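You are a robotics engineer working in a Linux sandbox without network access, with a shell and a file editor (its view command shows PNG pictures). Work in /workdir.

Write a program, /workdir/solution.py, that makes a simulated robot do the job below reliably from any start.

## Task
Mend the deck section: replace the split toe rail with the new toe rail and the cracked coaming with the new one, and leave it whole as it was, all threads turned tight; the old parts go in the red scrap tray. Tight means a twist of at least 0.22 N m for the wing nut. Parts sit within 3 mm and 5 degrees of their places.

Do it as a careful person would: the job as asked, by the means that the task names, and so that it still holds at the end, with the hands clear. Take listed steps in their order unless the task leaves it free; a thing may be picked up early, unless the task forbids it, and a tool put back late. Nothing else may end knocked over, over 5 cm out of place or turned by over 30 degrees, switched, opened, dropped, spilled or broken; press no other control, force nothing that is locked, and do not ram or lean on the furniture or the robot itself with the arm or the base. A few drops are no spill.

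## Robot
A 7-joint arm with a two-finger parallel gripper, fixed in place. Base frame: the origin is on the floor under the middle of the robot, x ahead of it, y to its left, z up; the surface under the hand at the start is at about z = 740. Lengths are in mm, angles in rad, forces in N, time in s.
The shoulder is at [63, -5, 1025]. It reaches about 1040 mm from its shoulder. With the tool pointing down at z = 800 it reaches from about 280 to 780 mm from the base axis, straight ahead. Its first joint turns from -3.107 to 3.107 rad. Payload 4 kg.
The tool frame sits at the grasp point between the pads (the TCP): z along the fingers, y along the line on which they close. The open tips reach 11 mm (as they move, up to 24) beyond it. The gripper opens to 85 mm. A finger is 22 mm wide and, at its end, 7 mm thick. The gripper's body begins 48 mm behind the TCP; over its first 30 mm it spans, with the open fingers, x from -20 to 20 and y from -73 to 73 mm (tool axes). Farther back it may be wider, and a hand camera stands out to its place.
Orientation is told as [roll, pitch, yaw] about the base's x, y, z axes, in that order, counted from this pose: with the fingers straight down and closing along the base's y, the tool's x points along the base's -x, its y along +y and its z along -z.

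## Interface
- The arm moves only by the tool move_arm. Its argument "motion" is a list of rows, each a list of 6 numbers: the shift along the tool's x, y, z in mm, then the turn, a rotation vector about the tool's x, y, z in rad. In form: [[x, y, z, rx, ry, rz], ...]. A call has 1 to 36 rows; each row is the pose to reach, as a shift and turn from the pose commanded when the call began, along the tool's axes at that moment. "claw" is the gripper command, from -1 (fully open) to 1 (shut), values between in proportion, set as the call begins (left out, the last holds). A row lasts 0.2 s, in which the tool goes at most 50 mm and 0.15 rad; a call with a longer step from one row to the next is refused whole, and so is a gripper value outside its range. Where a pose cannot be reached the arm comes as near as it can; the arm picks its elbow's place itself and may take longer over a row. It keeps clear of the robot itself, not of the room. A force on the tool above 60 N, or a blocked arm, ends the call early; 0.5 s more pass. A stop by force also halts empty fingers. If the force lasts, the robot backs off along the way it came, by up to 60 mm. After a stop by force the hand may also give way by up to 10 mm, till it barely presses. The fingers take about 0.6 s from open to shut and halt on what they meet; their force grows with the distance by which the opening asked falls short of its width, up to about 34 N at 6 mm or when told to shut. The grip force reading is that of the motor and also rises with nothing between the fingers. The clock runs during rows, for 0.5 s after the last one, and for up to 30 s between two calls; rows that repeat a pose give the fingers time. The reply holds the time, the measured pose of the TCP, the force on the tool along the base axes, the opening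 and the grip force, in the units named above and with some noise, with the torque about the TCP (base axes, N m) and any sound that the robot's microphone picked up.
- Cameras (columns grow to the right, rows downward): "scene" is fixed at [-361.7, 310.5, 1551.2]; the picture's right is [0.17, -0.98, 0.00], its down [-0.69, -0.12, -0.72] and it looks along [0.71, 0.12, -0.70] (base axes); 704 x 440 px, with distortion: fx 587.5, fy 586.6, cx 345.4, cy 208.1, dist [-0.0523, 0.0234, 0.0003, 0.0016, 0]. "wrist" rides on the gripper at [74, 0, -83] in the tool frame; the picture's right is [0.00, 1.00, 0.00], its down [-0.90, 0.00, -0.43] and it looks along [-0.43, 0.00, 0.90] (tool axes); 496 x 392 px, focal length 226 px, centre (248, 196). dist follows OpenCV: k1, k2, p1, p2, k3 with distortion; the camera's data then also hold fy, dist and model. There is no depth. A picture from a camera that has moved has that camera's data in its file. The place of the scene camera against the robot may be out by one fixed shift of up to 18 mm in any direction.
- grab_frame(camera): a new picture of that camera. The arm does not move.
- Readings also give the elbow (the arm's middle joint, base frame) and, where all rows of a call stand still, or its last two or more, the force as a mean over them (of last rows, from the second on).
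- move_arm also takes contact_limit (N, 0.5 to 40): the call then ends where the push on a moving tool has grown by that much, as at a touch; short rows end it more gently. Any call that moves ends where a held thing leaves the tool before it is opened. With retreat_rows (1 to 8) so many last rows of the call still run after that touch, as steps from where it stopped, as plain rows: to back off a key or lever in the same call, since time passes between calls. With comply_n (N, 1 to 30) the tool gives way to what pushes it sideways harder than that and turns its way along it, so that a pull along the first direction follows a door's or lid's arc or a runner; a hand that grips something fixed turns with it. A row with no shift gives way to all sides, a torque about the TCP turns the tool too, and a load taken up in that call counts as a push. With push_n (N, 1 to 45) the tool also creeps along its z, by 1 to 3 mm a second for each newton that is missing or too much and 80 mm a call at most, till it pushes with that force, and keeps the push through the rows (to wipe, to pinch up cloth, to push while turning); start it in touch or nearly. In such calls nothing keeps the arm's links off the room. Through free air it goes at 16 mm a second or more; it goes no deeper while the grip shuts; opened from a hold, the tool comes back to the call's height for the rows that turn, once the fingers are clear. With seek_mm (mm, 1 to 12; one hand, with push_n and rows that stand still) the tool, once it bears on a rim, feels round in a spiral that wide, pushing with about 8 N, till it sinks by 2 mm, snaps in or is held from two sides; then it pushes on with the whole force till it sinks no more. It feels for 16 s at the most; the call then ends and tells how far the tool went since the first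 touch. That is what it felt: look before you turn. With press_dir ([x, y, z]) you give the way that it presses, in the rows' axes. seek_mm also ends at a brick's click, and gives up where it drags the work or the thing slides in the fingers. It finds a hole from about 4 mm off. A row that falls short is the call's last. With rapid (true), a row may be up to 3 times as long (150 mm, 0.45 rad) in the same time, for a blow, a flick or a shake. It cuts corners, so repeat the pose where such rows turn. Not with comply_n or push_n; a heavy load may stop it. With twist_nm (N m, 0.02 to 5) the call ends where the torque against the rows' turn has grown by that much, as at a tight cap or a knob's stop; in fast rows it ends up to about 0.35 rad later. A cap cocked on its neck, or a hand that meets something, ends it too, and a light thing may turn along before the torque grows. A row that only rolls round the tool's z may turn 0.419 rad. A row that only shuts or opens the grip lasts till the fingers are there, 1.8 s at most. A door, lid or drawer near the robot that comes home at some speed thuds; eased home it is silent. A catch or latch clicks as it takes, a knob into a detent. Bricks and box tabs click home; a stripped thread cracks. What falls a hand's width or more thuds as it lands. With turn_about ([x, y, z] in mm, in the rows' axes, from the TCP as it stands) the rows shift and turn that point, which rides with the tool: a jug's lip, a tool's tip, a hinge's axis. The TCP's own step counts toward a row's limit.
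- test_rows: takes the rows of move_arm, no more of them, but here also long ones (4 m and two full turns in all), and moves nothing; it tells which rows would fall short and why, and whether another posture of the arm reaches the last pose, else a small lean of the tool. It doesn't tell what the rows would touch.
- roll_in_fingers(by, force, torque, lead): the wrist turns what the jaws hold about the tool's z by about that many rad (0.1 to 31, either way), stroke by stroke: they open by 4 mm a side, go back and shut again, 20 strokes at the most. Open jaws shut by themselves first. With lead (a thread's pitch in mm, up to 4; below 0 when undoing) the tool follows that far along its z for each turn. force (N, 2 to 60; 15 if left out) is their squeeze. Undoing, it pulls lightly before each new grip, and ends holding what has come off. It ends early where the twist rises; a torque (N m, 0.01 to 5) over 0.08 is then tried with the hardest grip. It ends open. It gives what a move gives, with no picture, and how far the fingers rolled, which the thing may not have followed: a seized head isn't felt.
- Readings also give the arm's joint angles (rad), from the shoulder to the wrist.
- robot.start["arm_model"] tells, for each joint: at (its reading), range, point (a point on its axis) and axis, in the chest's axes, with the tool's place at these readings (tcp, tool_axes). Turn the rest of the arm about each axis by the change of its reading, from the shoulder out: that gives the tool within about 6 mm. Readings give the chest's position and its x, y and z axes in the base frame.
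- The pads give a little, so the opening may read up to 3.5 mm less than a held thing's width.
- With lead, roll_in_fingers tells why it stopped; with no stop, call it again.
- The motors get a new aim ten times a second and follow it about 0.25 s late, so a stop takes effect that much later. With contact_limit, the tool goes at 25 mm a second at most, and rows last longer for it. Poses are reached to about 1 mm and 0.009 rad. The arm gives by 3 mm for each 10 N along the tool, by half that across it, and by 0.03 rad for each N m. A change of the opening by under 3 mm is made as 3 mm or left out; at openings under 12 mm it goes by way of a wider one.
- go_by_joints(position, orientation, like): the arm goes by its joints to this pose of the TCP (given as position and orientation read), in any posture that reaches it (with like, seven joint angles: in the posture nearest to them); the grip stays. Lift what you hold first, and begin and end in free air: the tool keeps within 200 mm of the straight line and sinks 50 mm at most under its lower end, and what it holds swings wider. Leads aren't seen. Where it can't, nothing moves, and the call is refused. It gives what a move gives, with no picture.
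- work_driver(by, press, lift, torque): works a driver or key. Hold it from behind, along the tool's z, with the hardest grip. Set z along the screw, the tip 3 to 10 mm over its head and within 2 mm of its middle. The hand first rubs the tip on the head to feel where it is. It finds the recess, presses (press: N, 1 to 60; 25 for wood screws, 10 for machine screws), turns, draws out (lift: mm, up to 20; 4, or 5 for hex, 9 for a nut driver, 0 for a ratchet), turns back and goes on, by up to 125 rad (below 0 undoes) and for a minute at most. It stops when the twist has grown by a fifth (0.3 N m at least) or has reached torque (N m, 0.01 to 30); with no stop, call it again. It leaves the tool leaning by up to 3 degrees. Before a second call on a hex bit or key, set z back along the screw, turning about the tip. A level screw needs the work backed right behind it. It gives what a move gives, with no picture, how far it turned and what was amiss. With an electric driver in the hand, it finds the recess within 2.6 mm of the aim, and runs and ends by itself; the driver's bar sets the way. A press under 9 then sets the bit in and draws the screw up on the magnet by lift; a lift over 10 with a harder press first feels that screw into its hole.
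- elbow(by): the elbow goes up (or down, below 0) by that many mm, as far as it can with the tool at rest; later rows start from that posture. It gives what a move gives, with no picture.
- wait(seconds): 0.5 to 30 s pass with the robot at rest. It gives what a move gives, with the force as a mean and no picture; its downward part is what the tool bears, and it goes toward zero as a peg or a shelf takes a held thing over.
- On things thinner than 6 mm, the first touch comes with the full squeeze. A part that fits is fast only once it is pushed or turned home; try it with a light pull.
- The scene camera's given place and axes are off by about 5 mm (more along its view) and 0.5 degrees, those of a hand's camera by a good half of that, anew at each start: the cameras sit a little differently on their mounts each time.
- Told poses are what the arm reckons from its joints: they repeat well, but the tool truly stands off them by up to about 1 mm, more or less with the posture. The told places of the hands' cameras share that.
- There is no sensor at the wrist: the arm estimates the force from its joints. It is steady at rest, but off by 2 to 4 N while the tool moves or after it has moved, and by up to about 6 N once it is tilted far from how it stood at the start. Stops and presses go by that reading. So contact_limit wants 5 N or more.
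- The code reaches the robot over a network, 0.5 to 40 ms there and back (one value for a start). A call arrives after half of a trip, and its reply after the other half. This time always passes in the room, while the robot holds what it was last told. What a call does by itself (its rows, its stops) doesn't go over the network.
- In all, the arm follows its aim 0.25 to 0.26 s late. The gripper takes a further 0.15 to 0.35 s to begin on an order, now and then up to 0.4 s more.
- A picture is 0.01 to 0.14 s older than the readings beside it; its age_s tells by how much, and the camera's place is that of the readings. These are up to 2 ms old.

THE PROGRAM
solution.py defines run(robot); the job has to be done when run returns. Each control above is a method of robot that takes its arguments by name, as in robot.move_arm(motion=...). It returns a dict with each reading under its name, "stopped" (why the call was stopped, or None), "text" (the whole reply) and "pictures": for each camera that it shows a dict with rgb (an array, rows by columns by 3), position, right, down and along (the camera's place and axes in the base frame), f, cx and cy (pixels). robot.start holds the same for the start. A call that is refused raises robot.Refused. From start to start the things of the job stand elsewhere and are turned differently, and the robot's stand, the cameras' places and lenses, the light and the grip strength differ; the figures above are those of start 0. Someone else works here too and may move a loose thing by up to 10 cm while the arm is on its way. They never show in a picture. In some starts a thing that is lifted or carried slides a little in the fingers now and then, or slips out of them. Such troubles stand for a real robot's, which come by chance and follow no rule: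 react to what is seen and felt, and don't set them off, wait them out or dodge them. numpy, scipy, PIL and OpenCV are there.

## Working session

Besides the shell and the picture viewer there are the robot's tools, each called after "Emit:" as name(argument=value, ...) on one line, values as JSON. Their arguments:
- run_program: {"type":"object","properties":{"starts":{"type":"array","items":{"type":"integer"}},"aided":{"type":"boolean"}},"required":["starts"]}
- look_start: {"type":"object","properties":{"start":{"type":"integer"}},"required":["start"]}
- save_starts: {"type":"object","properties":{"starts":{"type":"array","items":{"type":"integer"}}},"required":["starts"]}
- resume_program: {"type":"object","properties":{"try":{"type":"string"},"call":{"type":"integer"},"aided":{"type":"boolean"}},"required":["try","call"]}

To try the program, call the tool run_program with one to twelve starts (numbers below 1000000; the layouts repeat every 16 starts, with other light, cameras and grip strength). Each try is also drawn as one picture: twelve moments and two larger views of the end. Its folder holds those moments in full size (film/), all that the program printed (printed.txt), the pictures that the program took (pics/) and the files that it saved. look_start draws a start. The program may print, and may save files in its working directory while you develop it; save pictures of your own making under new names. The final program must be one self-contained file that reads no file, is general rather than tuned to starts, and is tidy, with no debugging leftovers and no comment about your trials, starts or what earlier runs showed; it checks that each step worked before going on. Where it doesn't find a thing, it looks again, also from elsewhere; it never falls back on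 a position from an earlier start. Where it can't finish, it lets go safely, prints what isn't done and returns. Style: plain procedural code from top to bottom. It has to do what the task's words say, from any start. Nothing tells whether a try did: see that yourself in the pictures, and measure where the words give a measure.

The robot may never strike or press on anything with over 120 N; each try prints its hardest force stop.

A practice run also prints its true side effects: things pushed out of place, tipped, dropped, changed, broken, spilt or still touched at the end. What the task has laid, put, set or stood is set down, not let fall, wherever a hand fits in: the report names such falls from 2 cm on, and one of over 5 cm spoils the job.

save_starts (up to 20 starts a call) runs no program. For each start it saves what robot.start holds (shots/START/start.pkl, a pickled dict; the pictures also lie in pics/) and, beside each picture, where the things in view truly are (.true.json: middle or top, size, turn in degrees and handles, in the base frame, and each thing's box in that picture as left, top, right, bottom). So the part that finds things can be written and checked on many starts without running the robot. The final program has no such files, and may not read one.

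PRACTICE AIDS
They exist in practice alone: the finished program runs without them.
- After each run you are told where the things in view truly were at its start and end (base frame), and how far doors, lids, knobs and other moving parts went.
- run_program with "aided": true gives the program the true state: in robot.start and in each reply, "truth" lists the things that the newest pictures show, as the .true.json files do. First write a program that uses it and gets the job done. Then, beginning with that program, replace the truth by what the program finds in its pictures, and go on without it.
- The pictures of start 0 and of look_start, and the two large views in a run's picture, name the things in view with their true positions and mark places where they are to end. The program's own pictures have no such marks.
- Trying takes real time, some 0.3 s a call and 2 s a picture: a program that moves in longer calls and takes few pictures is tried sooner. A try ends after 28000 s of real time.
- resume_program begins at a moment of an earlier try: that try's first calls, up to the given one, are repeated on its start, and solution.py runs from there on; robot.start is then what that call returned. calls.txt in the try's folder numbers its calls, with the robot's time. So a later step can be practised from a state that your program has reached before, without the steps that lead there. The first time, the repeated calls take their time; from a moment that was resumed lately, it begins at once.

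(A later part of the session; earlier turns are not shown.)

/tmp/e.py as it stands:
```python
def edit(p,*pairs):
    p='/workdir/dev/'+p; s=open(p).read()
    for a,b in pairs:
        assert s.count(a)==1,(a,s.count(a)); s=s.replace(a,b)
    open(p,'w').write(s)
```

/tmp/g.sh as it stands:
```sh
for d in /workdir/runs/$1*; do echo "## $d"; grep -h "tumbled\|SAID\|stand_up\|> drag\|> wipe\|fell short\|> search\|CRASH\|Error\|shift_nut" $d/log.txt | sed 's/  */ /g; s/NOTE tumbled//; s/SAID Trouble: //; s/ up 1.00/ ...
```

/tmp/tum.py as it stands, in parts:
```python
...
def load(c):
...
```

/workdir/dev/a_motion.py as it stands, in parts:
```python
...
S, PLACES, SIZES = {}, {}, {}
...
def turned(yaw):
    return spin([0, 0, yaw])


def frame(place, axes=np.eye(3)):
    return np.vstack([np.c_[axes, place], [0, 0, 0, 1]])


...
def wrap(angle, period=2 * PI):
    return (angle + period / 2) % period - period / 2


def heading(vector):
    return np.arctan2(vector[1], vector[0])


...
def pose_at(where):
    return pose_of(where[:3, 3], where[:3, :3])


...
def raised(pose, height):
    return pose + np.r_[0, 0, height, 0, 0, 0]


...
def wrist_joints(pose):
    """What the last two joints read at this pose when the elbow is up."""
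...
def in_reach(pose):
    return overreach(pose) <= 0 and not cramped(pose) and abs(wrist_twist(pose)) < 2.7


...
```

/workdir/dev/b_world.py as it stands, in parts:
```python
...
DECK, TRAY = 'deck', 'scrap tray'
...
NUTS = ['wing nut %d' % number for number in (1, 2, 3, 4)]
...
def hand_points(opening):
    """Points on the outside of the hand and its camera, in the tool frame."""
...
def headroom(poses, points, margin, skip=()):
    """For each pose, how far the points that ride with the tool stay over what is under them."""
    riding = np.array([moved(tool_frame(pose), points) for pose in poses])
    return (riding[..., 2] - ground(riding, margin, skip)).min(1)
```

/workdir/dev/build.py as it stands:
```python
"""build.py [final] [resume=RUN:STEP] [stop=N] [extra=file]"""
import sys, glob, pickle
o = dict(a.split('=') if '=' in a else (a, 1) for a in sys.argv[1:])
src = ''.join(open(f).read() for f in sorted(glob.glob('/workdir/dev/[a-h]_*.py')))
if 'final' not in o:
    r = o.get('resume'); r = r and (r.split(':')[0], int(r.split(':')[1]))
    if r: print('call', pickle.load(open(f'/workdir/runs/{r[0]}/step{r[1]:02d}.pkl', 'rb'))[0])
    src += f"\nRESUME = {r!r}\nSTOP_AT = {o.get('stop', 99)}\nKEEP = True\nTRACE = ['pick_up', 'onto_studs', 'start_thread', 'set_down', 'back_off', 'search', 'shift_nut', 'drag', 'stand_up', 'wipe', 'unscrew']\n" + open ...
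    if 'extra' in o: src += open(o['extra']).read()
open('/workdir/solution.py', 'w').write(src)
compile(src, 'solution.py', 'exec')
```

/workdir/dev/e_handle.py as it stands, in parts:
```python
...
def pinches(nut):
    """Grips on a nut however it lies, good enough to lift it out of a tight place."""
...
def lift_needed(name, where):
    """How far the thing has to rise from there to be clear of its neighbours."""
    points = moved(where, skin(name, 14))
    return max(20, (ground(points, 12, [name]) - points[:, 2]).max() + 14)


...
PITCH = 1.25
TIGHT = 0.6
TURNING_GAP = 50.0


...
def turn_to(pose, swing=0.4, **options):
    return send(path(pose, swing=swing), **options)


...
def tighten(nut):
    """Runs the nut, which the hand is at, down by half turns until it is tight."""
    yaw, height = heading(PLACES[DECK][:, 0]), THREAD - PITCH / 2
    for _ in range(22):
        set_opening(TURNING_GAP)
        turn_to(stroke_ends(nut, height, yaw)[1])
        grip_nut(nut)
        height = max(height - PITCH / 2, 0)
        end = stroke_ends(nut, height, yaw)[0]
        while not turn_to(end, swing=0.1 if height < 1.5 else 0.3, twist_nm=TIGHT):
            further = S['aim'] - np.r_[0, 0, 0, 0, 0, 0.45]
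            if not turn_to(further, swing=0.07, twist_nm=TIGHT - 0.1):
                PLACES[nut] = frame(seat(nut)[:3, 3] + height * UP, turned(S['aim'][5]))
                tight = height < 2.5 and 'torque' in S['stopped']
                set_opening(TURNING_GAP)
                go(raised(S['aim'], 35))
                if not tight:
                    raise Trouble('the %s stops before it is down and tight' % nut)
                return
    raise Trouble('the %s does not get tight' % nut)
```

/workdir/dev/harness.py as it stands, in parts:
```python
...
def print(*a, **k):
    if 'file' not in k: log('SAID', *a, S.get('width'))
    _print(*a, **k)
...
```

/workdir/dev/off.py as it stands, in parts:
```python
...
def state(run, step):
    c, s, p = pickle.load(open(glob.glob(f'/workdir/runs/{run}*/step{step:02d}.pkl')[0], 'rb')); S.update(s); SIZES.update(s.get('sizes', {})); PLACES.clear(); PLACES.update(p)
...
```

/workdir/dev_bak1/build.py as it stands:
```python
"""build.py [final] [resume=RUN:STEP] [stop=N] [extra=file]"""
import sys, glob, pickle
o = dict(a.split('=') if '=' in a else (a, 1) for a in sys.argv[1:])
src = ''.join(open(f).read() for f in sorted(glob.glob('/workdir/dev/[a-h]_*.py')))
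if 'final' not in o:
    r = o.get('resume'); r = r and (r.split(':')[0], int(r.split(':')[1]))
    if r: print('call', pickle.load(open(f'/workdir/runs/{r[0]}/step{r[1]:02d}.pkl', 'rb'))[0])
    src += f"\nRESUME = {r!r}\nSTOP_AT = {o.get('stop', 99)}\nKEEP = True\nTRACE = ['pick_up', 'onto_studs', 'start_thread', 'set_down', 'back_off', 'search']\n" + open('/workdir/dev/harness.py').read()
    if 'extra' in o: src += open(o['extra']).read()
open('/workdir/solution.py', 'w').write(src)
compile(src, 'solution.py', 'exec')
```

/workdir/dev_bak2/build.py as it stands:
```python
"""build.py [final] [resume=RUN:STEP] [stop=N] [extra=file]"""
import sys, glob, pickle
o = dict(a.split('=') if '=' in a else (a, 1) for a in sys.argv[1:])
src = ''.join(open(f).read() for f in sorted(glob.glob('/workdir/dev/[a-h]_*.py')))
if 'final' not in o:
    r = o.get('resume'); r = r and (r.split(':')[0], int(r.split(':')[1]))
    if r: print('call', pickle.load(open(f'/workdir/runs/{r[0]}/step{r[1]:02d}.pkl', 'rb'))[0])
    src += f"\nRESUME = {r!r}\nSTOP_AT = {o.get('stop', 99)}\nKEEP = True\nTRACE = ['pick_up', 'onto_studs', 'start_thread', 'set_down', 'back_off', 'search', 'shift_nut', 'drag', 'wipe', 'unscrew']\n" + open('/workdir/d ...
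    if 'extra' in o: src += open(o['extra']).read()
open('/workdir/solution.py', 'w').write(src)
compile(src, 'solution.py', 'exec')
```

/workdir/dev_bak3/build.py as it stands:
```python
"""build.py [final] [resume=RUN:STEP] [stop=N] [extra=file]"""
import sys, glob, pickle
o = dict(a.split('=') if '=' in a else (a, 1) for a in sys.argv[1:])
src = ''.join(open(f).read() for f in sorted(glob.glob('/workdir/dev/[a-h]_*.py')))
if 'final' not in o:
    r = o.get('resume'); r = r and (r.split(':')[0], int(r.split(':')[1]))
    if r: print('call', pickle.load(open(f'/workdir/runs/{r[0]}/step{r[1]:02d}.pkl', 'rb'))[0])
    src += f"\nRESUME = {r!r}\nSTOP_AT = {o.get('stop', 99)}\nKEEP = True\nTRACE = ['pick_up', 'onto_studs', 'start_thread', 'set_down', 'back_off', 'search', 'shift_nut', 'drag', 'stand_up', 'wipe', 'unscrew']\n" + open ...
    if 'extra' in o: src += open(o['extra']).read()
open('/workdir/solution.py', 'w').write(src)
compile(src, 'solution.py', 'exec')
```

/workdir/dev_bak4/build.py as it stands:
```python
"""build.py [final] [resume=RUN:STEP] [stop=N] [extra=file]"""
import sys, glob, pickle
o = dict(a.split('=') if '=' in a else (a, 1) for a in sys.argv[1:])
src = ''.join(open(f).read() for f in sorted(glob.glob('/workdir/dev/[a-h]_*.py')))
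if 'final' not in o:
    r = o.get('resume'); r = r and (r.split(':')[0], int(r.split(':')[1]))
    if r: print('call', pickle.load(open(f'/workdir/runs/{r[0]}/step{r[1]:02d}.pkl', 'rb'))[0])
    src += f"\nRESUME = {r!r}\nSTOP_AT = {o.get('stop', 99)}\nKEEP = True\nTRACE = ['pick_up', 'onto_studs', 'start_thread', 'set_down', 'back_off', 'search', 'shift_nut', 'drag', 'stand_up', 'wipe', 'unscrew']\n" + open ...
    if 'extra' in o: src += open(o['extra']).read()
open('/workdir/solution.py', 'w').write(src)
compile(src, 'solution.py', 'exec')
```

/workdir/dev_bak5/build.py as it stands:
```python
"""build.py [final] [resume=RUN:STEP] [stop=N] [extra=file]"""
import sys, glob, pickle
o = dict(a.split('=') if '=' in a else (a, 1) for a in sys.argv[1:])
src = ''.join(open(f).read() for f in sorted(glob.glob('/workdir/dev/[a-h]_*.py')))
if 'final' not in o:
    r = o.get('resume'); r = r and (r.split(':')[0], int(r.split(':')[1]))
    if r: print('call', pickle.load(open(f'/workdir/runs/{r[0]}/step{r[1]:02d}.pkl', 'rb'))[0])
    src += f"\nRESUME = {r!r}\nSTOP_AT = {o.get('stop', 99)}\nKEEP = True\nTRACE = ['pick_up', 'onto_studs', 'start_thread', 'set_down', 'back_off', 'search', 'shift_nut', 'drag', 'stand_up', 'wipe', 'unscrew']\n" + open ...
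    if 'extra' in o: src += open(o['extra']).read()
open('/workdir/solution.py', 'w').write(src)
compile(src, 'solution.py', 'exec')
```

Emit:
run_program(starts=[87,95,96,97,98,99,100,101,102,103,104,105], aided=true)

```text
start 87: the program ran to its end; ended at 1490 s after 832 calls; force stops 0; side effects: none; picture: runs/055_start87/film.png
truly, at the start (base frame, mm): new toe rail middle [358.0, 515.0, 759.0], turned 23.0 degrees; sheet track middle [472.0, 260.0, 825.0], turned -45.0 degrees; new coaming middle [208.0, 603.0, 782.0], turned -156.0 degrees; coaming cap middle [549.0, 337.0, 872.0], turned -45.0 degrees; wing nut middle [401.0, 330.0, 840.0], turned -45.0 degrees; wing nut middle [542.0, 189.0, 840.0], turned -45.0 degrees; wing nut middle [479.0, 408.0, 888.0], turned -45.0 degrees; wing nut middle [620.0, 267.0, 888.0], turned -45.0 degrees; split toe rail middle [472.0, 260.0, 801.0], turned -45.0 degrees; cracked coaming middle [549.0, 337.0, 824.0], turned -45.0 degrees; red scrap tray top [760.0, 103.0, 744.0], turned -45.0 degrees
truly, at the end (base frame, mm): new toe rail middle [471.0, 260.0, 801.0], turned -45.0 degrees; sheet track middle [472.0, 259.0, 825.0], turned -45.0 degrees; new coaming middle [550.0, 338.0, 824.0], turned 135.0 degrees; coaming cap middle [550.0, 337.0, 872.0], turned -45.0 degrees; wing nut middle [401.0, 330.0, 840.0], turned 81.0 degrees; wing nut middle [542.0, 189.0, 840.0], turned -88.0 degrees; wing nut middle [479.0, 408.0, 888.0], turned 82.0 degrees; wing nut middle [620.0, 267.0, 888.0], turned 88.0 degrees; split toe rail middle [734.0, 129.0, 763.0], turned 45.0 degrees; cracked coaming middle [786.0, 78.0, 786.0], turned 45.0 degrees; red scrap tray top [760.0, 103.0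, 744.0], turned -45.0 degrees
Trouble: the wing nut 1 slipped out of the fingers.
The deck section is mended.

start 95: the program ran to its end; ended at 1504 s after 830 calls; force stops 0; side effects: none; picture: runs/055_start95/film.png
truly, at the start (base frame, mm): new toe rail middle [636.0, 208.0, 759.0], turned 2.0 degrees; sheet track middle [567.0, 0.0, 825.0], turned -90.0 degrees; new coaming middle [633.0, 377.0, 782.0], turned -18.0 degrees; coaming cap middle [677.0, 0.0, 872.0], turned -90.0 degrees; wing nut middle [567.0, 100.0, 840.0], turned -90.0 degrees; wing nut middle [567.0, -100.0, 840.0], turned -90.0 degrees; wing nut middle [677.0, 100.0, 888.0], turned -90.0 degrees; wing nut middle [677.0, -100.0, 888.0], turned -90.0 degrees; split toe rail middle [567.0, 0.0, 801.0], turned -90.0 degrees; cracked coaming middle [677.0, 0.0, 824.0], turned -90.0 degrees; red scrap tray top [660.0, -315.0, 744.0], turned -90.0 degrees; red scrap tray middle [660.0, -315.0, 757.0], turned -90.0 degrees
truly, at the end (base frame, mm): new toe rail middle [568.0, 0.0, 801.0], turned -90.0 degrees; sheet track middle [567.0, 0.0, 825.0], turned -90.0 degrees; new coaming middle [678.0, 0.0, 824.0], turned -90.0 degrees; coaming cap middle [677.0, -1.0, 872.0], turned -90.0 degrees; wing nut middle [567.0, 100.0, 840.0], turned 44.0 degrees; wing nut middle [567.0, -100.0, 840.0], turned 43.0 degrees; wing nut middle [677.0, 100.0, 888.0], turned 37.0 degrees; wing nut middle [677.0, -100.0, 888.0], turned -152.0 degrees; split toe rail middle [660.0, -279.0, 763.0], turned -180.0 degrees; cracked coaming middle [661.0, -350.0, 786.0], turned -180.0 degrees; red scrap tray top [660.0, -315.0, 744.0], turned -90.0 degrees
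The deck section is mended.

start 96: the program ran to its end; ended at 1452 s after 815 calls; force stops 0; side effects: none; picture: runs/055_start96/film.png
truly, at the start (base frame, mm): new toe rail middle [205.0, 627.0, 759.0], turned 49.0 degrees; sheet track middle [295.0, 366.0, 825.0], turned -45.0 degrees; new coaming middle [156.0, 725.0, 782.0], turned 32.0 degrees; coaming cap middle [373.0, 443.0, 872.0], turned -45.0 degrees; wing nut middle [224.0, 436.0, 840.0], turned -45.0 degrees; wing nut middle [366.0, 295.0, 840.0], turned -45.0 degrees; wing nut middle [302.0, 514.0, 888.0], turned -45.0 degrees; wing nut middle [443.0, 373.0, 888.0], turned -45.0 degrees; split toe rail middle [295.0, 366.0, 801.0], turned -45.0 degrees; cracked coaming middle [373.0, 443.0, 824.0], turned -45.0 degrees; red scrap tray top [583.0, 209.0, 744.0], turned -45.0 degrees
truly, at the end (base frame, mm): new toe rail middle [296.0, 365.0, 801.0], turned 135.0 degrees; sheet track middle [296.0, 365.0, 825.0], turned -45.0 degrees; new coaming middle [373.0, 444.0, 824.0], turned -45.0 degrees; coaming cap middle [373.0, 443.0, 872.0], turned -45.0 degrees; wing nut middle [224.0, 436.0, 840.0], turned 86.0 degrees; wing nut middle [366.0, 295.0, 840.0], turned 96.0 degrees; wing nut middle [302.0, 514.0, 888.0], turned 96.0 degrees; wing nut middle [443.0, 373.0, 888.0], turned 87.0 degrees; split toe rail middle [557.0, 234.0, 763.0], turned -135.0 degrees; cracked coaming middle [608.0, 183.0, 786.0], turned -135.0 degrees; red scrap tray top [583.0, 209.0, 744.0], turned -45.0 degrees; red scrap tray middle [583.0, 209.0, 757.0], turned -45.0 degrees
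The deck section is mended.

start 97: the program ran to its end; ended at 1481 s after 822 calls; force stops 0; side effects: none; picture: runs/055_start97/film.png
truly, at the start (base frame, mm): new toe rail middle [271.0, 483.0, 759.0], turned 47.0 degrees; sheet track middle [401.0, 260.0, 825.0], turned -45.0 degrees; new coaming middle [276.0, 670.0, 782.0], turned 67.0 degrees; coaming cap middle [479.0, 337.0, 872.0], turned -45.0 degrees; wing nut middle [330.0, 330.0, 840.0], turned -45.0 degrees; wing nut middle [472.0, 189.0, 840.0], turned -45.0 degrees; wing nut middle [408.0, 408.0, 888.0], turned -45.0 degrees; wing nut middle [549.0, 267.0, 888.0], turned -45.0 degrees; split toe rail middle [401.0, 260.0, 801.0], turned -45.0 degrees; cracked coaming middle [479.0, 337.0, 824.0], turned -45.0 degrees; red scrap tray top [689.0, 103.0, 744.0], turned -45.0 degrees
truly, at the end (base frame, mm): new toe rail middle [400.0, 260.0, 801.0], turned -45.0 degrees; sheet track middle [401.0, 259.0, 825.0], turned -45.0 degrees; new coaming middle [479.0, 337.0, 824.0], turned 135.0 degrees; coaming cap middle [479.0, 338.0, 872.0], turned -45.0 degrees; wing nut middle [330.0, 330.0, 840.0], turned 90.0 degrees; wing nut middle [472.0, 189.0, 840.0], turned -88.0 degrees; wing nut middle [408.0, 408.0, 888.0], turned 89.0 degrees; wing nut middle [549.0, 267.0, 888.0], turned -91.0 degrees; split toe rail middle [664.0, 128.0, 763.0], turned 45.0 degrees; cracked coaming middle [714.0, 77.0, 786.0], turned -134.0 degrees; red scrap tray top [689.0, 103.0, 744.0], turned -45.0 degrees; red scrap tray middle [689.0, 103.0, 757.0], turned -45.0 degrees
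The deck section is mended.

start 98: the program ran to its end; ended at 1479 s after 819 calls; force stops 0; side effects: none; picture: runs/055_start98/film.png
truly, at the start (base frame, mm): new toe rail middle [270.0, 567.0, 759.0], turned -160.0 degrees; sheet track middle [401.0, 330.0, 825.0], turned -45.0 degrees; new coaming middle [159.0, 674.0, 782.0], turned 36.0 degrees; coaming cap middle [479.0, 408.0, 872.0], turned -45.0 degrees; wing nut middle [330.0, 401.0, 840.0], turned -45.0 degrees; wing nut middle [472.0, 260.0, 840.0], turned -45.0 degrees; wing nut middle [408.0, 479.0, 888.0], turned -45.0 degrees; wing nut middle [549.0, 337.0, 888.0], turned -45.0 degrees; split toe rail middle [401.0, 330.0, 801.0], turned -45.0 degrees; cracked coaming middle [479.0, 408.0, 824.0], turned -45.0 degrees; red scrap tray top [689.0, 173.0, 744.0], turned -45.0 degrees
truly, at the end (base frame, mm): new toe rail middle [401.0, 331.0, 801.0], turned 135.0 degrees; sheet track middle [400.0, 331.0, 825.0], turned -45.0 degrees; new coaming middle [478.0, 409.0, 824.0], turned -45.0 degrees; coaming cap middle [478.0, 408.0, 872.0], turned -45.0 degrees; wing nut middle [330.0, 401.0, 840.0], turned 92.0 degrees; wing nut middle [472.0, 260.0, 840.0], turned 90.0 degrees; wing nut middle [408.0, 479.0, 888.0], turned 87.0 degrees; wing nut middle [549.0, 337.0, 888.0], turned 95.0 degrees; split toe rail middle [666.0, 199.0, 763.0], turned -135.0 degrees; cracked coaming middle [716.0, 148.0, 786.0], turned -135.0 degrees; red scrap tray top [689.0, 173.0, 744.0], turned -45.0 degrees; red scrap tray middle [689.0, 173.0, 757.0], turned -45.0 degrees
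The deck section is mended.

start 99: the program ran to its end; ended at 1503 s after 819 calls; force stops 0; side effects: none; picture: runs/055_start99/film.png
truly, at the start (base frame, mm): new toe rail middle [260.0, 457.0, 759.0], turned 37.0 degrees; sheet track middle [401.0, 260.0, 825.0], turned -45.0 degrees; new coaming middle [136.0, 624.0, 782.0], turned 57.0 degrees; coaming cap middle [479.0, 337.0, 872.0], turned -45.0 degrees; wing nut middle [330.0, 330.0, 840.0], turned -45.0 degrees; wing nut middle [472.0, 189.0, 840.0], turned -45.0 degrees; wing nut middle [408.0, 408.0, 888.0], turned -45.0 degrees; wing nut middle [549.0, 267.0, 888.0], turned -45.0 degrees; split toe rail middle [401.0, 260.0, 801.0], turned -45.0 degrees; cracked coaming middle [479.0, 337.0, 824.0], turned -45.0 degrees; red scrap tray top [689.0, 103.0, 744.0], turned -45.0 degrees
truly, at the end (base frame, mm): new toe rail middle [402.0, 260.0, 801.0], turned -45.0 degrees; sheet track middle [400.0, 260.0, 825.0], turned -45.0 degrees; new coaming middle [479.0, 336.0, 824.0], turned 135.0 degrees; coaming cap middle [479.0, 338.0, 872.0], turned -45.0 degrees; wing nut middle [330.0, 330.0, 840.0], turned 92.0 degrees; wing nut middle [472.0, 189.0, 840.0], turned -84.0 degrees; wing nut middle [408.0, 408.0, 888.0], turned 92.0 degrees; wing nut middle [549.0, 267.0, 888.0], turned 93.0 degrees; split toe rail middle [663.0, 128.0, 763.0], turned 45.0 degrees; cracked coaming middle [714.0, 78.0, 786.0], turned -135.0 degrees; red scrap tray top [689.0, 103.0, 744.0], turned -45.0 degrees; red scrap tray middle [689.0, 103.0, 757.0], turned -45.0 degrees
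The deck section is mended.

start 100: the program ran to its end; ended at 1493 s after 817 calls; force stops 0; side effects: none; picture: runs/055_start100/film.png
truly, at the start (base frame, mm): new toe rail middle [181.0, 524.0, 759.0], turned -52.0 degrees; sheet track middle [401.0, 401.0, 825.0], turned -45.0 degrees; new coaming middle [302.0, 805.0, 782.0], turned 89.0 degrees; coaming cap middle [479.0, 479.0, 872.0], turned -45.0 degrees; wing nut middle [330.0, 472.0, 840.0], turned -45.0 degrees; wing nut middle [472.0, 330.0, 840.0], turned -45.0 degrees; wing nut middle [408.0, 549.0, 888.0], turned -45.0 degrees; wing nut middle [549.0, 408.0, 888.0], turned -45.0 degrees; split toe rail middle [401.0, 401.0, 801.0], turned -45.0 degrees; cracked coaming middle [479.0, 479.0, 824.0], turned -45.0 degrees; red scrap tray top [689.0, 244.0, 744.0], turned -45.0 degrees
truly, at the end (base frame, mm): new toe rail middle [401.0, 402.0, 801.0], turned -45.0 degrees; sheet track middle [400.0, 401.0, 825.0], turned -45.0 degrees; new coaming middle [479.0, 479.0, 824.0], turned 135.0 degrees; coaming cap middle [479.0, 479.0, 872.0], turned -45.0 degrees; wing nut middle [330.0, 472.0, 840.0], turned 87.0 degrees; wing nut middle [472.0, 330.0, 840.0], turned -87.0 degrees; wing nut middle [408.0, 549.0, 888.0], turned 92.0 degrees; wing nut middle [549.0, 408.0, 888.0], turned 90.0 degrees; split toe rail middle [665.0, 270.0, 763.0], turned -135.0 degrees; cracked coaming middle [715.0, 219.0, 786.0], turned -135.0 degrees; red scrap tray top [689.0, 244.0, 744.0], turned -45.0 degrees; red scrap tray middle [689.0, 244.0, 757.0], turned -45.0 degrees
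The deck section is mended.

start 101: the program ran to its end; ended at 1627 s after 891 calls; force stops 0; side effects: none; picture: runs/055_start101/film.png
truly, at the start (base frame, mm): new toe rail middle [254.0, 566.0, 759.0], turned 43.0 degrees; sheet track middle [401.0, 330.0, 825.0], turned -45.0 degrees; new coaming middle [195.0, 698.0, 782.0], turned 78.0 degrees; coaming cap middle [479.0, 408.0, 872.0], turned -45.0 degrees; wing nut middle [330.0, 401.0, 840.0], turned -45.0 degrees; wing nut middle [472.0, 260.0, 840.0], turned -45.0 degrees; wing nut middle [408.0, 479.0, 888.0], turned -45.0 degrees; wing nut middle [549.0, 337.0, 888.0], turned -45.0 degrees; split toe rail middle [401.0, 330.0, 801.0], turned -45.0 degrees; cracked coaming middle [479.0, 408.0, 824.0], turned -45.0 degrees; red scrap tray top [689.0, 173.0, 744.0], turned -45.0 degrees
truly, at the end (base frame, mm): new toe rail middle [401.0, 331.0, 801.0], turned -45.0 degrees; sheet track middle [400.0, 331.0, 825.0], turned -45.0 degrees; new coaming middle [479.0, 408.0, 824.0], turned 135.0 degrees; coaming cap middle [478.0, 409.0, 872.0], turned -45.0 degrees; wing nut middle [330.0, 401.0, 840.0], turned 81.0 degrees; wing nut middle [472.0, 260.0, 840.0], turned 100.0 degrees; wing nut middle [408.0, 479.0, 888.0], turned 98.0 degrees; wing nut middle [549.0, 337.0, 888.0], turned -86.0 degrees; split toe rail middle [664.0, 198.0, 763.0], turned -135.0 degrees; cracked coaming middle [714.0, 148.0, 786.0], turned -135.0 degrees; red scrap tray top [689.0, 173.0, 744.0], turned -45.0 degrees; red scrap tray middle [689.0, 173.0, 757.0], turned -45.0 degrees
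Trouble: the wing nut 3 is not where it seemed to be.
The deck section is mended.

start 102: the program ran to its end; ended at 1504 s after 822 calls; force stops 0; side effects: none; picture: runs/055_start102/film.png
truly, at the start (base frame, mm): new toe rail middle [247.0, 580.0, 759.0], turned 31.0 degrees; sheet track middle [401.0, 330.0, 825.0], turned -45.0 degrees; new coaming middle [274.0, 756.0, 782.0], turned 50.0 degrees; coaming cap middle [479.0, 408.0, 872.0], turned -45.0 degrees; wing nut middle [330.0, 401.0, 840.0], turned -45.0 degrees; wing nut middle [472.0, 260.0, 840.0], turned -45.0 degrees; wing nut middle [408.0, 479.0, 888.0], turned -45.0 degrees; wing nut middle [549.0, 337.0, 888.0], turned -45.0 degrees; split toe rail middle [401.0, 330.0, 801.0], turned -45.0 degrees; cracked coaming middle [479.0, 408.0, 824.0], turned -45.0 degrees; red scrap tray top [689.0, 173.0, 744.0], turned -45.0 degrees
truly, at the end (base frame, mm): new toe rail middle [401.0, 331.0, 801.0], turned -45.0 degrees; sheet track middle [400.0, 331.0, 825.0], turned -45.0 degrees; new coaming middle [480.0, 408.0, 824.0], turned 135.0 degrees; coaming cap middle [478.0, 409.0, 872.0], turned -45.0 degrees; wing nut middle [330.0, 401.0, 840.0], turned 92.0 degrees; wing nut middle [472.0, 260.0, 840.0], turned -89.0 degrees; wing nut middle [408.0, 479.0, 888.0], turned 85.0 degrees; wing nut middle [549.0, 337.0, 888.0], turned 96.0 degrees; split toe rail middle [665.0, 199.0, 763.0], turned -135.0 degrees; cracked coaming middle [717.0, 149.0, 786.0], turned -135.0 degrees; red scrap tray top [689.0, 173.0, 744.0], turned -45.0 degrees; red scrap tray middle [689.0, 173.0, 757.0], turned -45.0 degrees
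The deck section is mended.

start 103: the program ran to its end; ended at 1503 s after 817 calls; force stops 0; side effects: none; picture: runs/055_start103/film.png
truly, at the start (base frame, mm): new toe rail middle [358.0, 515.0, 759.0], turned 23.0 degrees; sheet track middle [472.0, 260.0, 825.0], turned -45.0 degrees; new coaming middle [208.0, 603.0, 782.0], turned -156.0 degrees; coaming cap middle [549.0, 337.0, 872.0], turned -45.0 degrees; wing nut middle [401.0, 330.0, 840.0], turned -45.0 degrees; wing nut middle [542.0, 189.0, 840.0], turned -45.0 degrees; wing nut middle [479.0, 408.0, 888.0], turned -45.0 degrees; wing nut middle [620.0, 267.0, 888.0], turned -45.0 degrees; split toe rail middle [472.0, 260.0, 801.0], turned -45.0 degrees; cracked coaming middle [549.0, 337.0, 824.0], turned -45.0 degrees; red scrap tray top [760.0, 103.0, 744.0], turned -45.0 degrees
truly, at the end (base frame, mm): new toe rail middle [471.0, 260.0, 801.0], turned -45.0 degrees; sheet track middle [471.0, 260.0, 825.0], turned -45.0 degrees; new coaming middle [549.0, 338.0, 824.0], turned 135.0 degrees; coaming cap middle [549.0, 338.0, 872.0], turned -45.0 degrees; wing nut middle [401.0, 330.0, 840.0], turned 87.0 degrees; wing nut middle [542.0, 189.0, 840.0], turned -96.0 degrees; wing nut middle [479.0, 408.0, 888.0], turned 86.0 degrees; wing nut middle [620.0, 267.0, 888.0], turned 96.0 degrees; split toe rail middle [736.0, 129.0, 763.0], turned 45.0 degrees; cracked coaming middle [787.0, 77.0, 786.0], turned 46.0 degrees; red scrap tray top [760.0, 103.0, 744.0], turned -45.0 degrees
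The deck section is mended.

start 104: the program ran to its end; ended at 1515 s after 832 calls; force stops 0; side effects: none; picture: runs/055_start104/film.png
truly, at the start (base frame, mm): new toe rail middle [325.0, 671.0, 759.0], turned 38.0 degrees; sheet track middle [366.0, 366.0, 825.0], turned -45.0 degrees; new coaming middle [218.0, 755.0, 782.0], turned 23.0 degrees; coaming cap middle [443.0, 443.0, 872.0], turned -45.0 degrees; wing nut middle [295.0, 436.0, 840.0], turned -45.0 degrees; wing nut middle [436.0, 295.0, 840.0], turned -45.0 degrees; wing nut middle [373.0, 514.0, 888.0], turned -45.0 degrees; wing nut middle [514.0, 373.0, 888.0], turned -45.0 degrees; split toe rail middle [366.0, 366.0, 801.0], turned -45.0 degrees; cracked coaming middle [443.0, 443.0, 824.0], turned -45.0 degrees; red scrap tray top [654.0, 209.0, 744.0], turned -45.0 degrees
truly, at the end (base frame, mm): new toe rail middle [365.0, 365.0, 801.0], turned -45.0 degrees; sheet track middle [366.0, 365.0, 825.0], turned -45.0 degrees; new coaming middle [444.0, 444.0, 824.0], turned -45.0 degrees; coaming cap middle [444.0, 443.0, 872.0], turned -45.0 degrees; wing nut middle [295.0, 436.0, 840.0], turned 94.0 degrees; wing nut middle [436.0, 295.0, 840.0], turned -89.0 degrees; wing nut middle [373.0, 514.0, 888.0], turned 92.0 degrees; wing nut middle [514.0, 373.0, 888.0], turned 87.0 degrees; split toe rail middle [628.0, 233.0, 763.0], turned -135.0 degrees; cracked coaming middle [680.0, 184.0, 786.0], turned -135.0 degrees; red scrap tray top [654.0, 209.0, 744.0], turned -45.0 degrees; red scrap tray middle [654.0, 209.0, 757.0], turned -45.0 degrees
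Trouble: the new toe rail is not where it seemed to be.
The deck section is mended.

start 105: the program ran to its end; ended at 1608 s after 880 calls; force stops 0; side effects: none; picture: runs/055_start105/film.png
truly, at the start (base frame, mm): new toe rail middle [406.0, 532.0, 759.0], turned 44.0 degrees; sheet track middle [507.0, 295.0, 825.0], turned -45.0 degrees; new coaming middle [350.0, 617.0, 782.0], turned -135.0 degrees; coaming cap middle [585.0, 373.0, 872.0], turned -45.0 degrees; wing nut middle [436.0, 366.0, 840.0], turned -45.0 degrees; wing nut middle [578.0, 224.0, 840.0], turned -45.0 degrees; wing nut middle [514.0, 443.0, 888.0], turned -45.0 degrees; wing nut middle [655.0, 302.0, 888.0], turned -45.0 degrees; split toe rail middle [507.0, 295.0, 801.0], turned -45.0 degrees; cracked coaming middle [585.0, 373.0, 824.0], turned -45.0 degrees; red scrap tray top [795.0, 138.0, 744.0], turned -45.0 degrees
truly, at the end (base frame, mm): new toe rail middle [507.0, 296.0, 801.0], turned -45.0 degrees; sheet track middle [507.0, 296.0, 825.0], turned -45.0 degrees; new coaming middle [584.0, 373.0, 824.0], turned 135.0 degrees; coaming cap middle [585.0, 373.0, 872.0], turned -45.0 degrees; wing nut middle [436.0, 366.0, 840.0], turned 94.0 degrees; wing nut middle [578.0, 224.0, 840.0], turned -89.0 degrees; wing nut middle [514.0, 443.0, 888.0], turned 91.0 degrees; wing nut middle [655.0, 302.0, 888.0], turned 97.0 degrees; split toe rail middle [770.0, 164.0, 763.0], turned 45.0 degrees; cracked coaming middle [821.0, 113.0, 786.0], turned 45.0 degrees; red scrap tray top [796.0, 138.0, 744.0], turned -45.0 degrees
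Trouble: the wing nut 2 slipped out of the fingers.
Trouble: the coaming cap slipped out of the fingers.
The deck section is mended.
```

```bash
cd /workdir; sh /tmp/g.sh 055 | grep -v "mended" | tr '\n' ';' | sed 's#\#\# /workdir/runs/#\n#g'; echo; grep -n "STEP 15" -A12 runs/055_start95/log.txt | cut -c1-150 | tail -6; python - <<'E'
import pickle
A=pickle.load(open('/workdir/runs/055_start95/arm.pkl','rb'))
for a in A[-26:-12]: print(a[0],a[1],a[2],a[3],a[4],a[8])
E
```

```text
055_start100;
055_start101;674 the wing nut 3 is not where it seemed to be. 41.2;692 > search wing nut 3;696 > shift_nut wing nut 3;696 > wipe wing nut 3;705 > shift_nut wing nut 3;705 > wipe wing nut 3;714 > shift_nut wing nut 3;714 > wipe wing nut 3;723 > shift_nut wing nut 3;
055_start102;
055_start103;
055_start104;173 NOTE fell short [ 320.5 320.7 1011.2 0. 0.4 -2.4] [139.3 493.4 812.3 0. 0.4 -2.4] [ 2. 0.7 0.6 2. -0.2 0.3 -0.6] [1.6, 0.7, -0;234 the new toe rail is not where it seemed to be. 56.5;
055_start105;164 the wing nut 2 slipped out of the fingers. 0.0;665 the coaming cap slipped out of the fingers. 0.0;680  coaming cap 4 Q 1.03 side False at [ -7.4 -130.2 -15. ] yaw 1 err [-0.7 -0.6 0. ] 0.5 tilt 0 3s;680 > drag coaming cap;680 > wipe coaming cap;702  coaming cap 4 Q 1.02 side False at [ -13.3 -152. -15. ] yaw 178 err [0.8 1.2 0. ] 0.0 tilt 0 3s;
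055_start87;95 the wing nut 1 slipped out of the fingers. 0.0;107 > search wing nut 1;
055_start95;230 > drag new toe rail;
055_start96;
055_start97;
055_start98;
055_start99;
184- 813   1484  ! move_arm stopped in row 15: the torque grew by the amount asked; the commanded  [676.5, 101.0, 905.7] w 14.3 []
185- 814   1485  ! move_arm stopped in row 3: the torque grew by the amount asked; the commanded p [676.5, 101.0, 905.8] w 14.3 []
186- 816   1487  tighten wing nut 4 at [-100.    53.   127.5] yaw -78 up 1.00 err [ 0.2 -1.   0.5] -24.6 tilt 0 
187- 816   1487  === STEP 16 scrap split toe rail
188- 820   1494  fit scrap tray q 1.00 at [314.9  36.3  -3.5] yaw 180 up 1.00 err [ 1.1 -0.4  0.5] 0.0 tilt 0 
189- 823   1496  fit split toe rail q 1.00 at [278.7  35.7   2. ] yaw -90 up 1.00 err [ 0.2 -1.2  0. ] 0.1 tilt 0 
805 move_arm 1460.2 [676.4, 101.0, 905.9] [0.0, -0.005, 1.571] 14.3
806 move_arm 1461.5 [676.4, 101.0, 905.9] [0.0, -0.005, 1.571] 50.7
807 move_arm 1465.0 [676.4, 100.8, 905.6] [0.003, 0.002, -1.571] 50.7
808 move_arm 1466.3 [676.4, 101.0, 905.9] [0.002, 0.002, -1.569] 14.3
809 move_arm 1473.2 [676.6, 100.8, 905.5] [-0.002, -0.004, 1.571] 14.3
810 move_arm 1474.5 [676.6, 100.8, 905.6] [-0.002, -0.004, 1.571] 50.7
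811 move_arm 1478.0 [677.0, 100.3, 905.1] [0.0, 0.004, -1.571] 50.7
812 move_arm 1479.3 [676.6, 100.7, 905.7] [0.0, 0.004, -1.569] 14.3
813 move_arm 1484.3 [676.5, 101.0, 905.7] [-0.002, 0.0, -2.899] 14.3
814 move_arm 1485.3 [676.5, 101.0, 905.8] [-0.002, 0.002, -2.925] 14.3
815 move_arm 1486.4 [676.5, 101.0, 905.7] [-0.002, 0.0, -2.925] 49.6
816 move_arm 1487.1 [675.9, 101.0, 940.6] [-0.004, 0.002, -2.925] 49.6
817 elbow 1489.1 [675.9, 101.0, 940.7] [-0.004, 0.002, -2.925] 49.6
818 move_arm 1493.3 [658.9, -244.7, 988.7] [0.0, 0.398, 1.567] 49.6
```

```bash
cd /workdir; cp solution.py /tmp/keep_solution.py; cat > solution.py <<'E'
def run(robot):
    base = robot.move_arm(motion=[[0]*6])['ft_torque'][2]
    for i in range(22):
        r = robot.move_arm(motion=[[0,0,0,0,0,0.3 if i < 2 else 0.1], [0,0,0,0,0,0.3 if i < 2 else 0.1]])
        p = robot.grab_frame(camera='wrist')
        nut = [t['yaw'] for t in p['truth'] if t['name'] == 'wing nut' and t['centre'][2] > 880 and t['centre'][1] > 0]
        print(round(r['orientation'][2]*57.3), round(r['ft_torque'][2]-base, 2), r['gripper_width'], nut, r['stopped'] or '', 'crack' in r['text'], end=' | ')
E
```

```text
(no output)
```

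Emit:
resume_program(try="055_start95", call=812, aided=true)

```text
start 95: the program ran to its end; ended at 1500 s after 45 calls; force stops 0; side effects: edge nut is still touched; picture: runs/056_start95/film.png
truly, at the start (base frame, mm): new toe rail middle [636.0, 208.0, 759.0], turned 2.0 degrees; sheet track middle [567.0, 0.0, 825.0], turned -90.0 degrees; new coaming middle [633.0, 377.0, 782.0], turned -18.0 degrees; coaming cap middle [677.0, 0.0, 872.0], turned -90.0 degrees; wing nut middle [567.0, 100.0, 840.0], turned -90.0 degrees; wing nut middle [567.0, -100.0, 840.0], turned -90.0 degrees; wing nut middle [677.0, 100.0, 888.0], turned -90.0 degrees; wing nut middle [677.0, -100.0, 888.0], turned -90.0 degrees; split toe rail middle [567.0, 0.0, 801.0], turned -90.0 degrees; cracked coaming middle [677.0, 0.0, 824.0], turned -90.0 degrees; red scrap tray top [660.0, -315.0, 744.0], turned -90.0 degrees; red scrap tray middle [660.0, -315.0, 757.0], turned -90.0 degrees
truly, at the end (base frame, mm): new toe rail middle [568.0, 0.0, 801.0], turned -90.0 degrees; sheet track middle [567.0, 0.0, 825.0], turned -90.0 degrees; new coaming middle [678.0, 0.0, 824.0], turned -90.0 degrees; coaming cap middle [677.0, -1.0, 872.0], turned -90.0 degrees; wing nut middle [567.0, 100.0, 840.0], turned 44.0 degrees; wing nut middle [567.0, -100.0, 840.0], turned 43.0 degrees; wing nut middle [677.0, 100.0, 888.0], turned -9.0 degrees; wing nut middle [677.0, -100.0, 888.0], turned -152.0 degrees; split toe rail middle [660.0, -279.0, 763.0], turned -180.0 degrees; cracked coaming middle [661.0, -350.0, 786.0], turned -180.0 degrees; leaflet middle [987.0, 40.0, 873.0], turned -73.0 degrees; red scrap tray middle [660.0, -315.0, 757.0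], turned -90.0 degrees
-107 0.0 14.3 [96.0]  False | -124 0.0 14.3 [79.0]  False | -130 0.08 14.3 [73.0]  False | -136 0.04 14.3 [68.0]  False | -141 0.11 14.3 [63.0]  False | -147 0.12 14.3 [58.0]  False | -152 0.14 14.3 [53.0]  False | -158 0.5 14.8 [48.0]  False | -164 0.79 15.1 [43.0]  False | -169 0.74 15.7 [38.0]  False | -175 0.79 16.0 [33.0]  False | 180 0.99 17.1 [30.0]  False | 174 0.93 18.5 [27.0]  False | 169 0.98 19.3 [23.0]  False | 163 0.91 20.4 [19.0]  False | 158 1.24 21.6 [16.0]  False | 152 1.17 23.2 [12.0]  False | 146 1.33 24.1 [8.0]  False | 141 1.43 24.9 [4.0]  False | 135 1.4 26.0 [0.0]  False | 129 1.56 26.9 [-5.0]  False | 124 1.72 27.7 [-9.0]  False |
```

```bash
cd /workdir; grep -n "tighten wing nut 2" -B2 runs/055_start101/log.txt | cut -c1-150; cat > solution.py <<'E'
def run(robot):
    robot.move_arm(motion=[[0]*6], claw=-0.2)
    base = robot.move_arm(motion=[[0]*6]*3)['ft_torque'][2]
    robot.move_arm(motion=[[0,0,0,0,0,-0.3]])
    robot.move_arm(motion=[[0]*6], claw=1)
    for i in range(12):
        r = robot.move_arm(motion=[[0,0,0,0,0,0.04]]*3)
        p = robot.grab_frame(camera='wrist')
        q = robot.grab_frame(camera='scene')
        nut = [t['yaw'] for t in p['truth'] + q['truth'] if t['name'] == 'wing nut' and abs(t['centre'][2] - 840) < 3 and t['centre'][1] < 300]
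        print(round(r['orientation'][2]*57.3), round(r['ft_torque'][2]-base, 2), nut[:1], end=' | ')
E
```

```text
91- 415    764  ! move_arm stopped in row 16: the torque grew by the amount asked; the commanded  [330.4, 400.5, 857.1] w 14.5 []
92- 416    765  ! move_arm stopped in row 3: the torque grew by the amount asked; the commanded p [330.4, 400.5, 857.2] w 14.5 []
93: 418    767  tighten wing nut 2 at [-100.   -57.    79.5] yaw -79 up 1.00 err [0.  0.4 0.5] -24.8 tilt 0 
```

```bash
cd /workdir; grep -n "tighten wing nut 1" -B2 runs/055_start101/log.txt | cut -c1-150
```

```text
81- 344    617  ! move_arm stopped in row 11: the torque grew by the amount asked; the commanded  [471.6, 259.5, 857.7] w 14.5 []
82- 345    618  ! move_arm stopped in row 3: the torque grew by the amount asked; the commanded p [471.6, 259.5, 857.8] w 14.5 []
83: 347    620  tighten wing nut 1 at [100.  -57.   79.5] yaw -58 up 1.00 err [ 0.9 -0.2  0.5] -22.9 tilt 0 
```

Emit:
resume_program(try="055_start101", call=346, aided=true)

```text
start 101: the program ran to its end; ended at 637 s after 40 calls; force stops 0; side effects: edge nut is still touched; picture: runs/057_start101/film.png
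truly, at the start (base frame, mm): new toe rail middle [254.0, 566.0, 759.0], turned 43.0 degrees; sheet track middle [401.0, 330.0, 825.0], turned -45.0 degrees; new coaming middle [195.0, 698.0, 782.0], turned 78.0 degrees; coaming cap middle [479.0, 408.0, 872.0], turned -45.0 degrees; wing nut middle [330.0, 401.0, 840.0], turned -45.0 degrees; wing nut middle [472.0, 260.0, 840.0], turned -45.0 degrees; wing nut middle [408.0, 479.0, 888.0], turned -45.0 degrees; wing nut middle [549.0, 337.0, 888.0], turned -45.0 degrees; split toe rail middle [401.0, 330.0, 801.0], turned -45.0 degrees; cracked coaming middle [479.0, 408.0, 824.0], turned -45.0 degrees; red scrap tray top [689.0, 173.0, 744.0], turned -45.0 degrees
truly, at the end (base frame, mm): new toe rail middle [401.0, 331.0, 801.0], turned -45.0 degrees; sheet track middle [400.0, 331.0, 825.0], turned -45.0 degrees; new coaming middle [195.0, 698.0, 782.0], turned 78.0 degrees; coaming cap middle [479.0, 408.0, 872.0], turned -45.0 degrees; wing nut middle [472.0, 260.0, 840.0], turned 94.0 degrees; wing nut middle [408.0, 479.0, 888.0], turned -45.0 degrees; wing nut middle [549.0, 337.0, 888.0], turned -45.0 degrees; split toe rail middle [664.0, 198.0, 763.0], turned -135.0 degrees; cracked coaming middle [479.0, 408.0, 824.0], turned -45.0 degrees; red scrap tray top [689.0, 173.0, 744.0], turned -45.0 degrees; red scrap tray middle [689.0, 173.0, 757.0], turned -45.0 degrees; leaflet middle [641.0, 630.0, 873.0], turned -38.0 degrees
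-88 0.03 [100.0] | -90 -0.01 [100.0] | -92 -0.06 [100.0] | -95 -0.11 [100.0] | -97 -0.11 [100.0] | -99 -0.2 [100.0] | -102 -0.01 [100.0] | -103 0.13 [100.0] | -106 0.17 [99.0] | -107 0.32 [98.0] | -110 0.32 [96.0] | -112 0.56 [94.0] |
```

```bash
cd /workdir; python - <<'E'
exec(open('/tmp/e.py').read())
edit('e_handle.py',
("TIGHT = 0.6\n", "TIGHT = 0.6\nSNUG_TURN = 0.22\n"),
('''    """Runs the nut, which the hand is at, down by half turns until it is tight."""''',
 '''    """Runs the nut, which the hand is at, down by half turns until it is tight, and snugs it a little further."""'''),
('''                tight = height < 2.5 and 'torque' in S['stopped']
''','''                tight = height < 2.5 and 'torque' in S['stopped']
                if tight:
                    turn_to(S['aim'] - np.r_[0, 0, 0, 0, 0, SNUG_TURN], swing=0.07)
'''))
E
sed -n '/STEP 14/,/start_thread/p' runs/055_start101/log.txt | cut -c1-150 | sed 's/  */ /g' | head -50
```

```text
 666 1199 === STEP 14 fit_nut_on wing nut 3
 669 1205 fit_nut wing nut 3 q 0.82 at [ 59.3 -146.4 -10.5] yaw -23 up 1.00 err [-0.2 -0.5 -0.5] 0.8 tilt 0 
 669 1205 plan_grasp wing nut 3 shift [ 0. 0. 16.] lean 0.00 open 41.0 twist 1.3 1.8 endlean 0.00 
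 669 1205 > pick_up wing nut 3
 674 1211 fit_nut wing nut 3 q 0.00 at [ 68. -146.8 -10.5] yaw -22 up 1.00 err [77.4 -3.1 -0.5] -17.0 tilt 0 
 674 1211 SAID Trouble: the wing nut 3 is not where it seemed to be. 41.2
 674 1211 > back_off None
 679 1216 fit_nut wing nut 3 q 0.00 at [ 64.5 -147.6 -10.5] yaw -24 up 1.00 err [74.5 -3.1 -0.5] -18.6 tilt 0 
 682 1222 fit_nut wing nut 3 q 0.00 at [ 53.4 -152.6 -10.5] yaw 66 up 1.00 err [-11.7 -66.4 -0.5] 71.1 tilt 0 
 692 1237 > search wing nut 3
 696 1242 fit_nut wing nut 3 q 0.82 at [ -3. -114.9 -10.5] yaw -5 up 1.00 err [-0.4 0. -0.5] -0.1 tilt 0 
 696 1242 plan_grasp wing nut 3 None 
 696 1242 plan_grasp wing nut 3 None 
 696 1242 > shift_nut wing nut 3
 696 1242 free_spots wing nut 3 30 [ -20. -152.] 
 696 1242 plan_grasp wing nut 3 None 
 696 1242 > wipe wing nut 3
 699 1253 lower None short 3.5 w 0.0 touch 
 705 1259 fit_nut wing nut 3 q 0.82 at [ -6.6 -118.2 -10.5] yaw -3 up 0.99 err [-0.5 -1.1 -0.5] 0.8 tilt 0 
 705 1259 plan_grasp wing nut 3 None 
 705 1259 plan_grasp wing nut 3 None 
 705 1259 > shift_nut wing nut 3
 705 1259 free_spots wing nut 3 30 [ -20. -152.] 
 705 1259 plan_grasp wing nut 3 None 
 705 1259 > wipe wing nut 3
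 708 1270 lower None short 10.5 w 0.0 touch 
 714 1277 fit_nut wing nut 3 q 0.51 at [ -11. -122. -14.] yaw 61 up 0.55 err [-6.5 0.7 2.7] 69.7 tilt 0 
 714 1277 fit_nut wing nut 3 q 0.79 at [ -6.2 -118.3 -10.5] yaw -9 up 1.00 err [ 0.7 -0.4 -0.5] -0.3 tilt 0 
 714 1277 plan_grasp wing nut 3 None 
 714 1277 plan_grasp wing nut 3 None 
 714 1277 > shift_nut wing nut 3
 714 1277 free_spots wing nut 3 30 [ -20. -152.] 
 714 1277 plan_grasp wing nut 3 None 
 714 1277 > wipe wing nut 3
 717 1288 lower None short 3.3 w 0.0 touch 
 723 1293 fit_nut wing nut 3 q 0.65 at [ -13.6 -122.3 -10.5] yaw -4 up 1.00 err [-1.8 -1.1 -0.5] 1.4 tilt 0 
 723 1293 plan_grasp wing nut 3 None 
 723 1293 plan_grasp wing nut 3 None 
 723 1293 > shift_nut wing nut 3
 723 1293 free_spots wing nut 3 30 [ -20. -152.] 
 723 1293 plan_grasp wing nut 3 shift [ 4. -6.9 14.9] lean 0.00 open 50 twist -2.7 -2.6 endlean 0.00 
 723 1293 > pick_up wing nut 3
 727 1304 fit_nut wing nut 3 q 0.84 at [ -11.4 -121.2 -10.5] yaw -5 up 1.00 err [ 0.4 0.2 -0.5] 0.4 tilt 0 
 740 1321 fit_nut wing nut 3 q 0.79 at [ 20.3 -153.9 -10.5] yaw -42 up 1.00 err [ 1.7 -0.5 -0.5] -0.7 tilt 0 
 740 1321 plan_grasp wing nut 3 shift [ 0. 0. 16.] lean 0.00 open 41.0 twist -2.2 -1.4 endlean 0.00 
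 740 1321 > pick_up wing nut 3
 744 1326 fit_nut wing nut 3 q 0.83 at [ 19.2 -153.6 -10.5] yaw -41 up 1.00 err [ 0.7 -1. -0.5] -0.2 tilt 0 
 748 1331 > start_thread wing nut 3
```

```bash
cd /workdir; cat > /tmp/o101.py <<'E'
exec(open('/workdir/dev/off.py').read())
state('055_start101',14)
nut=NUTS[2]
D=PLACES[DECK]
PLACES[nut]=D@frame([-3,-114.9,-10.5],turned(np.radians(-5)))
P=pinches(nut); lift=lift_needed(nut,PLACES[nut]); print('lift',lift)
from collections import Counter
C=Counter()
for cost,g,w in P:
    here=pose_at(PLACES[nut]@g)
    yaw=round(np.degrees(wrap(here[5]-heading(D[:,0]))))
    hr=headroom([here],np.vstack([hand_points(w+9.4),hand_points(w)]),2.5,[nut])[0]
    if hr>0.5: C[(yaw,round(here[4],2),bool(in_reach(here)),bool(in_reach(raised(here,lift))),tuple(np.round(wrist_joints(here),1).tolist()))]+=1
for k in sorted(C): print(k,C[k])
E
python /tmp/o101.py
```

```text
lift 56.0
(-110, np.float64(0.15), False, True, (0.2, -0.6)) 1
(-110, np.float64(0.15), False, True, (0.3, -0.6)) 1
(-110, np.float64(0.3), False, False, (-0.1, -2.2)) 2
(-110, np.float64(0.45), False, False, (-0.4, -3.1)) 1
(-110, np.float64(0.45), False, False, (-0.4, -3.0)) 1
(-110, np.float64(0.6), False, False, (-0.7, -3.3)) 2
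(-95, np.float64(0.15), False, True, (0.2, -0.1)) 4
(-95, np.float64(0.3), False, False, (-0.1, -2.9)) 1
(-95, np.float64(0.3), False, False, (-0.1, -2.8)) 2
(-95, np.float64(0.3), False, False, (-0.1, -2.7)) 1
(-95, np.float64(0.45), False, False, (-0.4, -3.1)) 4
(-95, np.float64(0.6), False, False, (-0.8, -3.2)) 4
(-80, np.float64(0.15), False, True, (0.2, 0.3)) 2
(-80, np.float64(0.15), False, True, (0.2, 0.4)) 1
(-80, np.float64(0.3), False, False, (-0.1, 2.4)) 1
(-80, np.float64(0.3), False, False, (-0.1, 2.5)) 2
(-80, np.float64(0.45), False, False, (-0.4, 3.1)) 3
(-80, np.float64(0.6), False, False, (-0.8, 3.2)) 4
(-65, np.float64(0.15), False, True, (0.3, 0.8)) 1
(-65, np.float64(0.3), False, False, (0.2, 2.1)) 1
(-65, np.float64(0.45), False, False, (-0.4, 3.0)) 1
(-65, np.float64(0.6), False, False, (-0.7, 3.2)) 1
(-65, np.float64(0.6), False, False, (-0.7, 3.3)) 1
(70, np.float64(-0.3), False, False, (-0.1, 0.9)) 1
(70, np.float64(-0.3), False, False, (-0.1, 1.0)) 1
(70, np.float64(-0.15), False, True, (0.2, 2.5)) 1
(70, np.float64(-0.15), False, True, (0.3, 2.5)) 1
(85, np.float64(-0.3), False, False, (-0.1, 0.3)) 2
(85, np.float64(-0.3), False, False, (-0.1, 0.4)) 1
(85, np.float64(-0.3), False, False, (-0.1, 0.5)) 1
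(85, np.float64(-0.15), False, False, (0.2, 3.0)) 4
(85, np.float64(0.0), False, False, (0.5, 3.1)) 3
(85, np.float64(0.15), False, False, (0.7, 3.1)) 2
(100, np.float64(-0.3), False, False, (-0.1, -0.8)) 1
(100, np.float64(-0.3), False, False, (-0.1, -0.7)) 1
(100, np.float64(-0.3), False, False, (-0.1, -0.6)) 1
(100, np.float64(-0.15), False, False, (0.2, -2.8)) 3
(100, np.float64(0.0), False, False, (0.5, -3.0)) 2
(100, np.float64(0.15), False, False, (0.7, -3.0)) 1
(115, np.float64(-0.3), False, False, (0.2, -1.0)) 1
(115, np.float64(-0.15), False, True, (0.3, -2.4)) 1
```

```bash
cd /workdir; python dev/build.py; rm -rf runs/00* runs/01* runs/02* runs/03*/pics; echo ok
```

```text
ok
```

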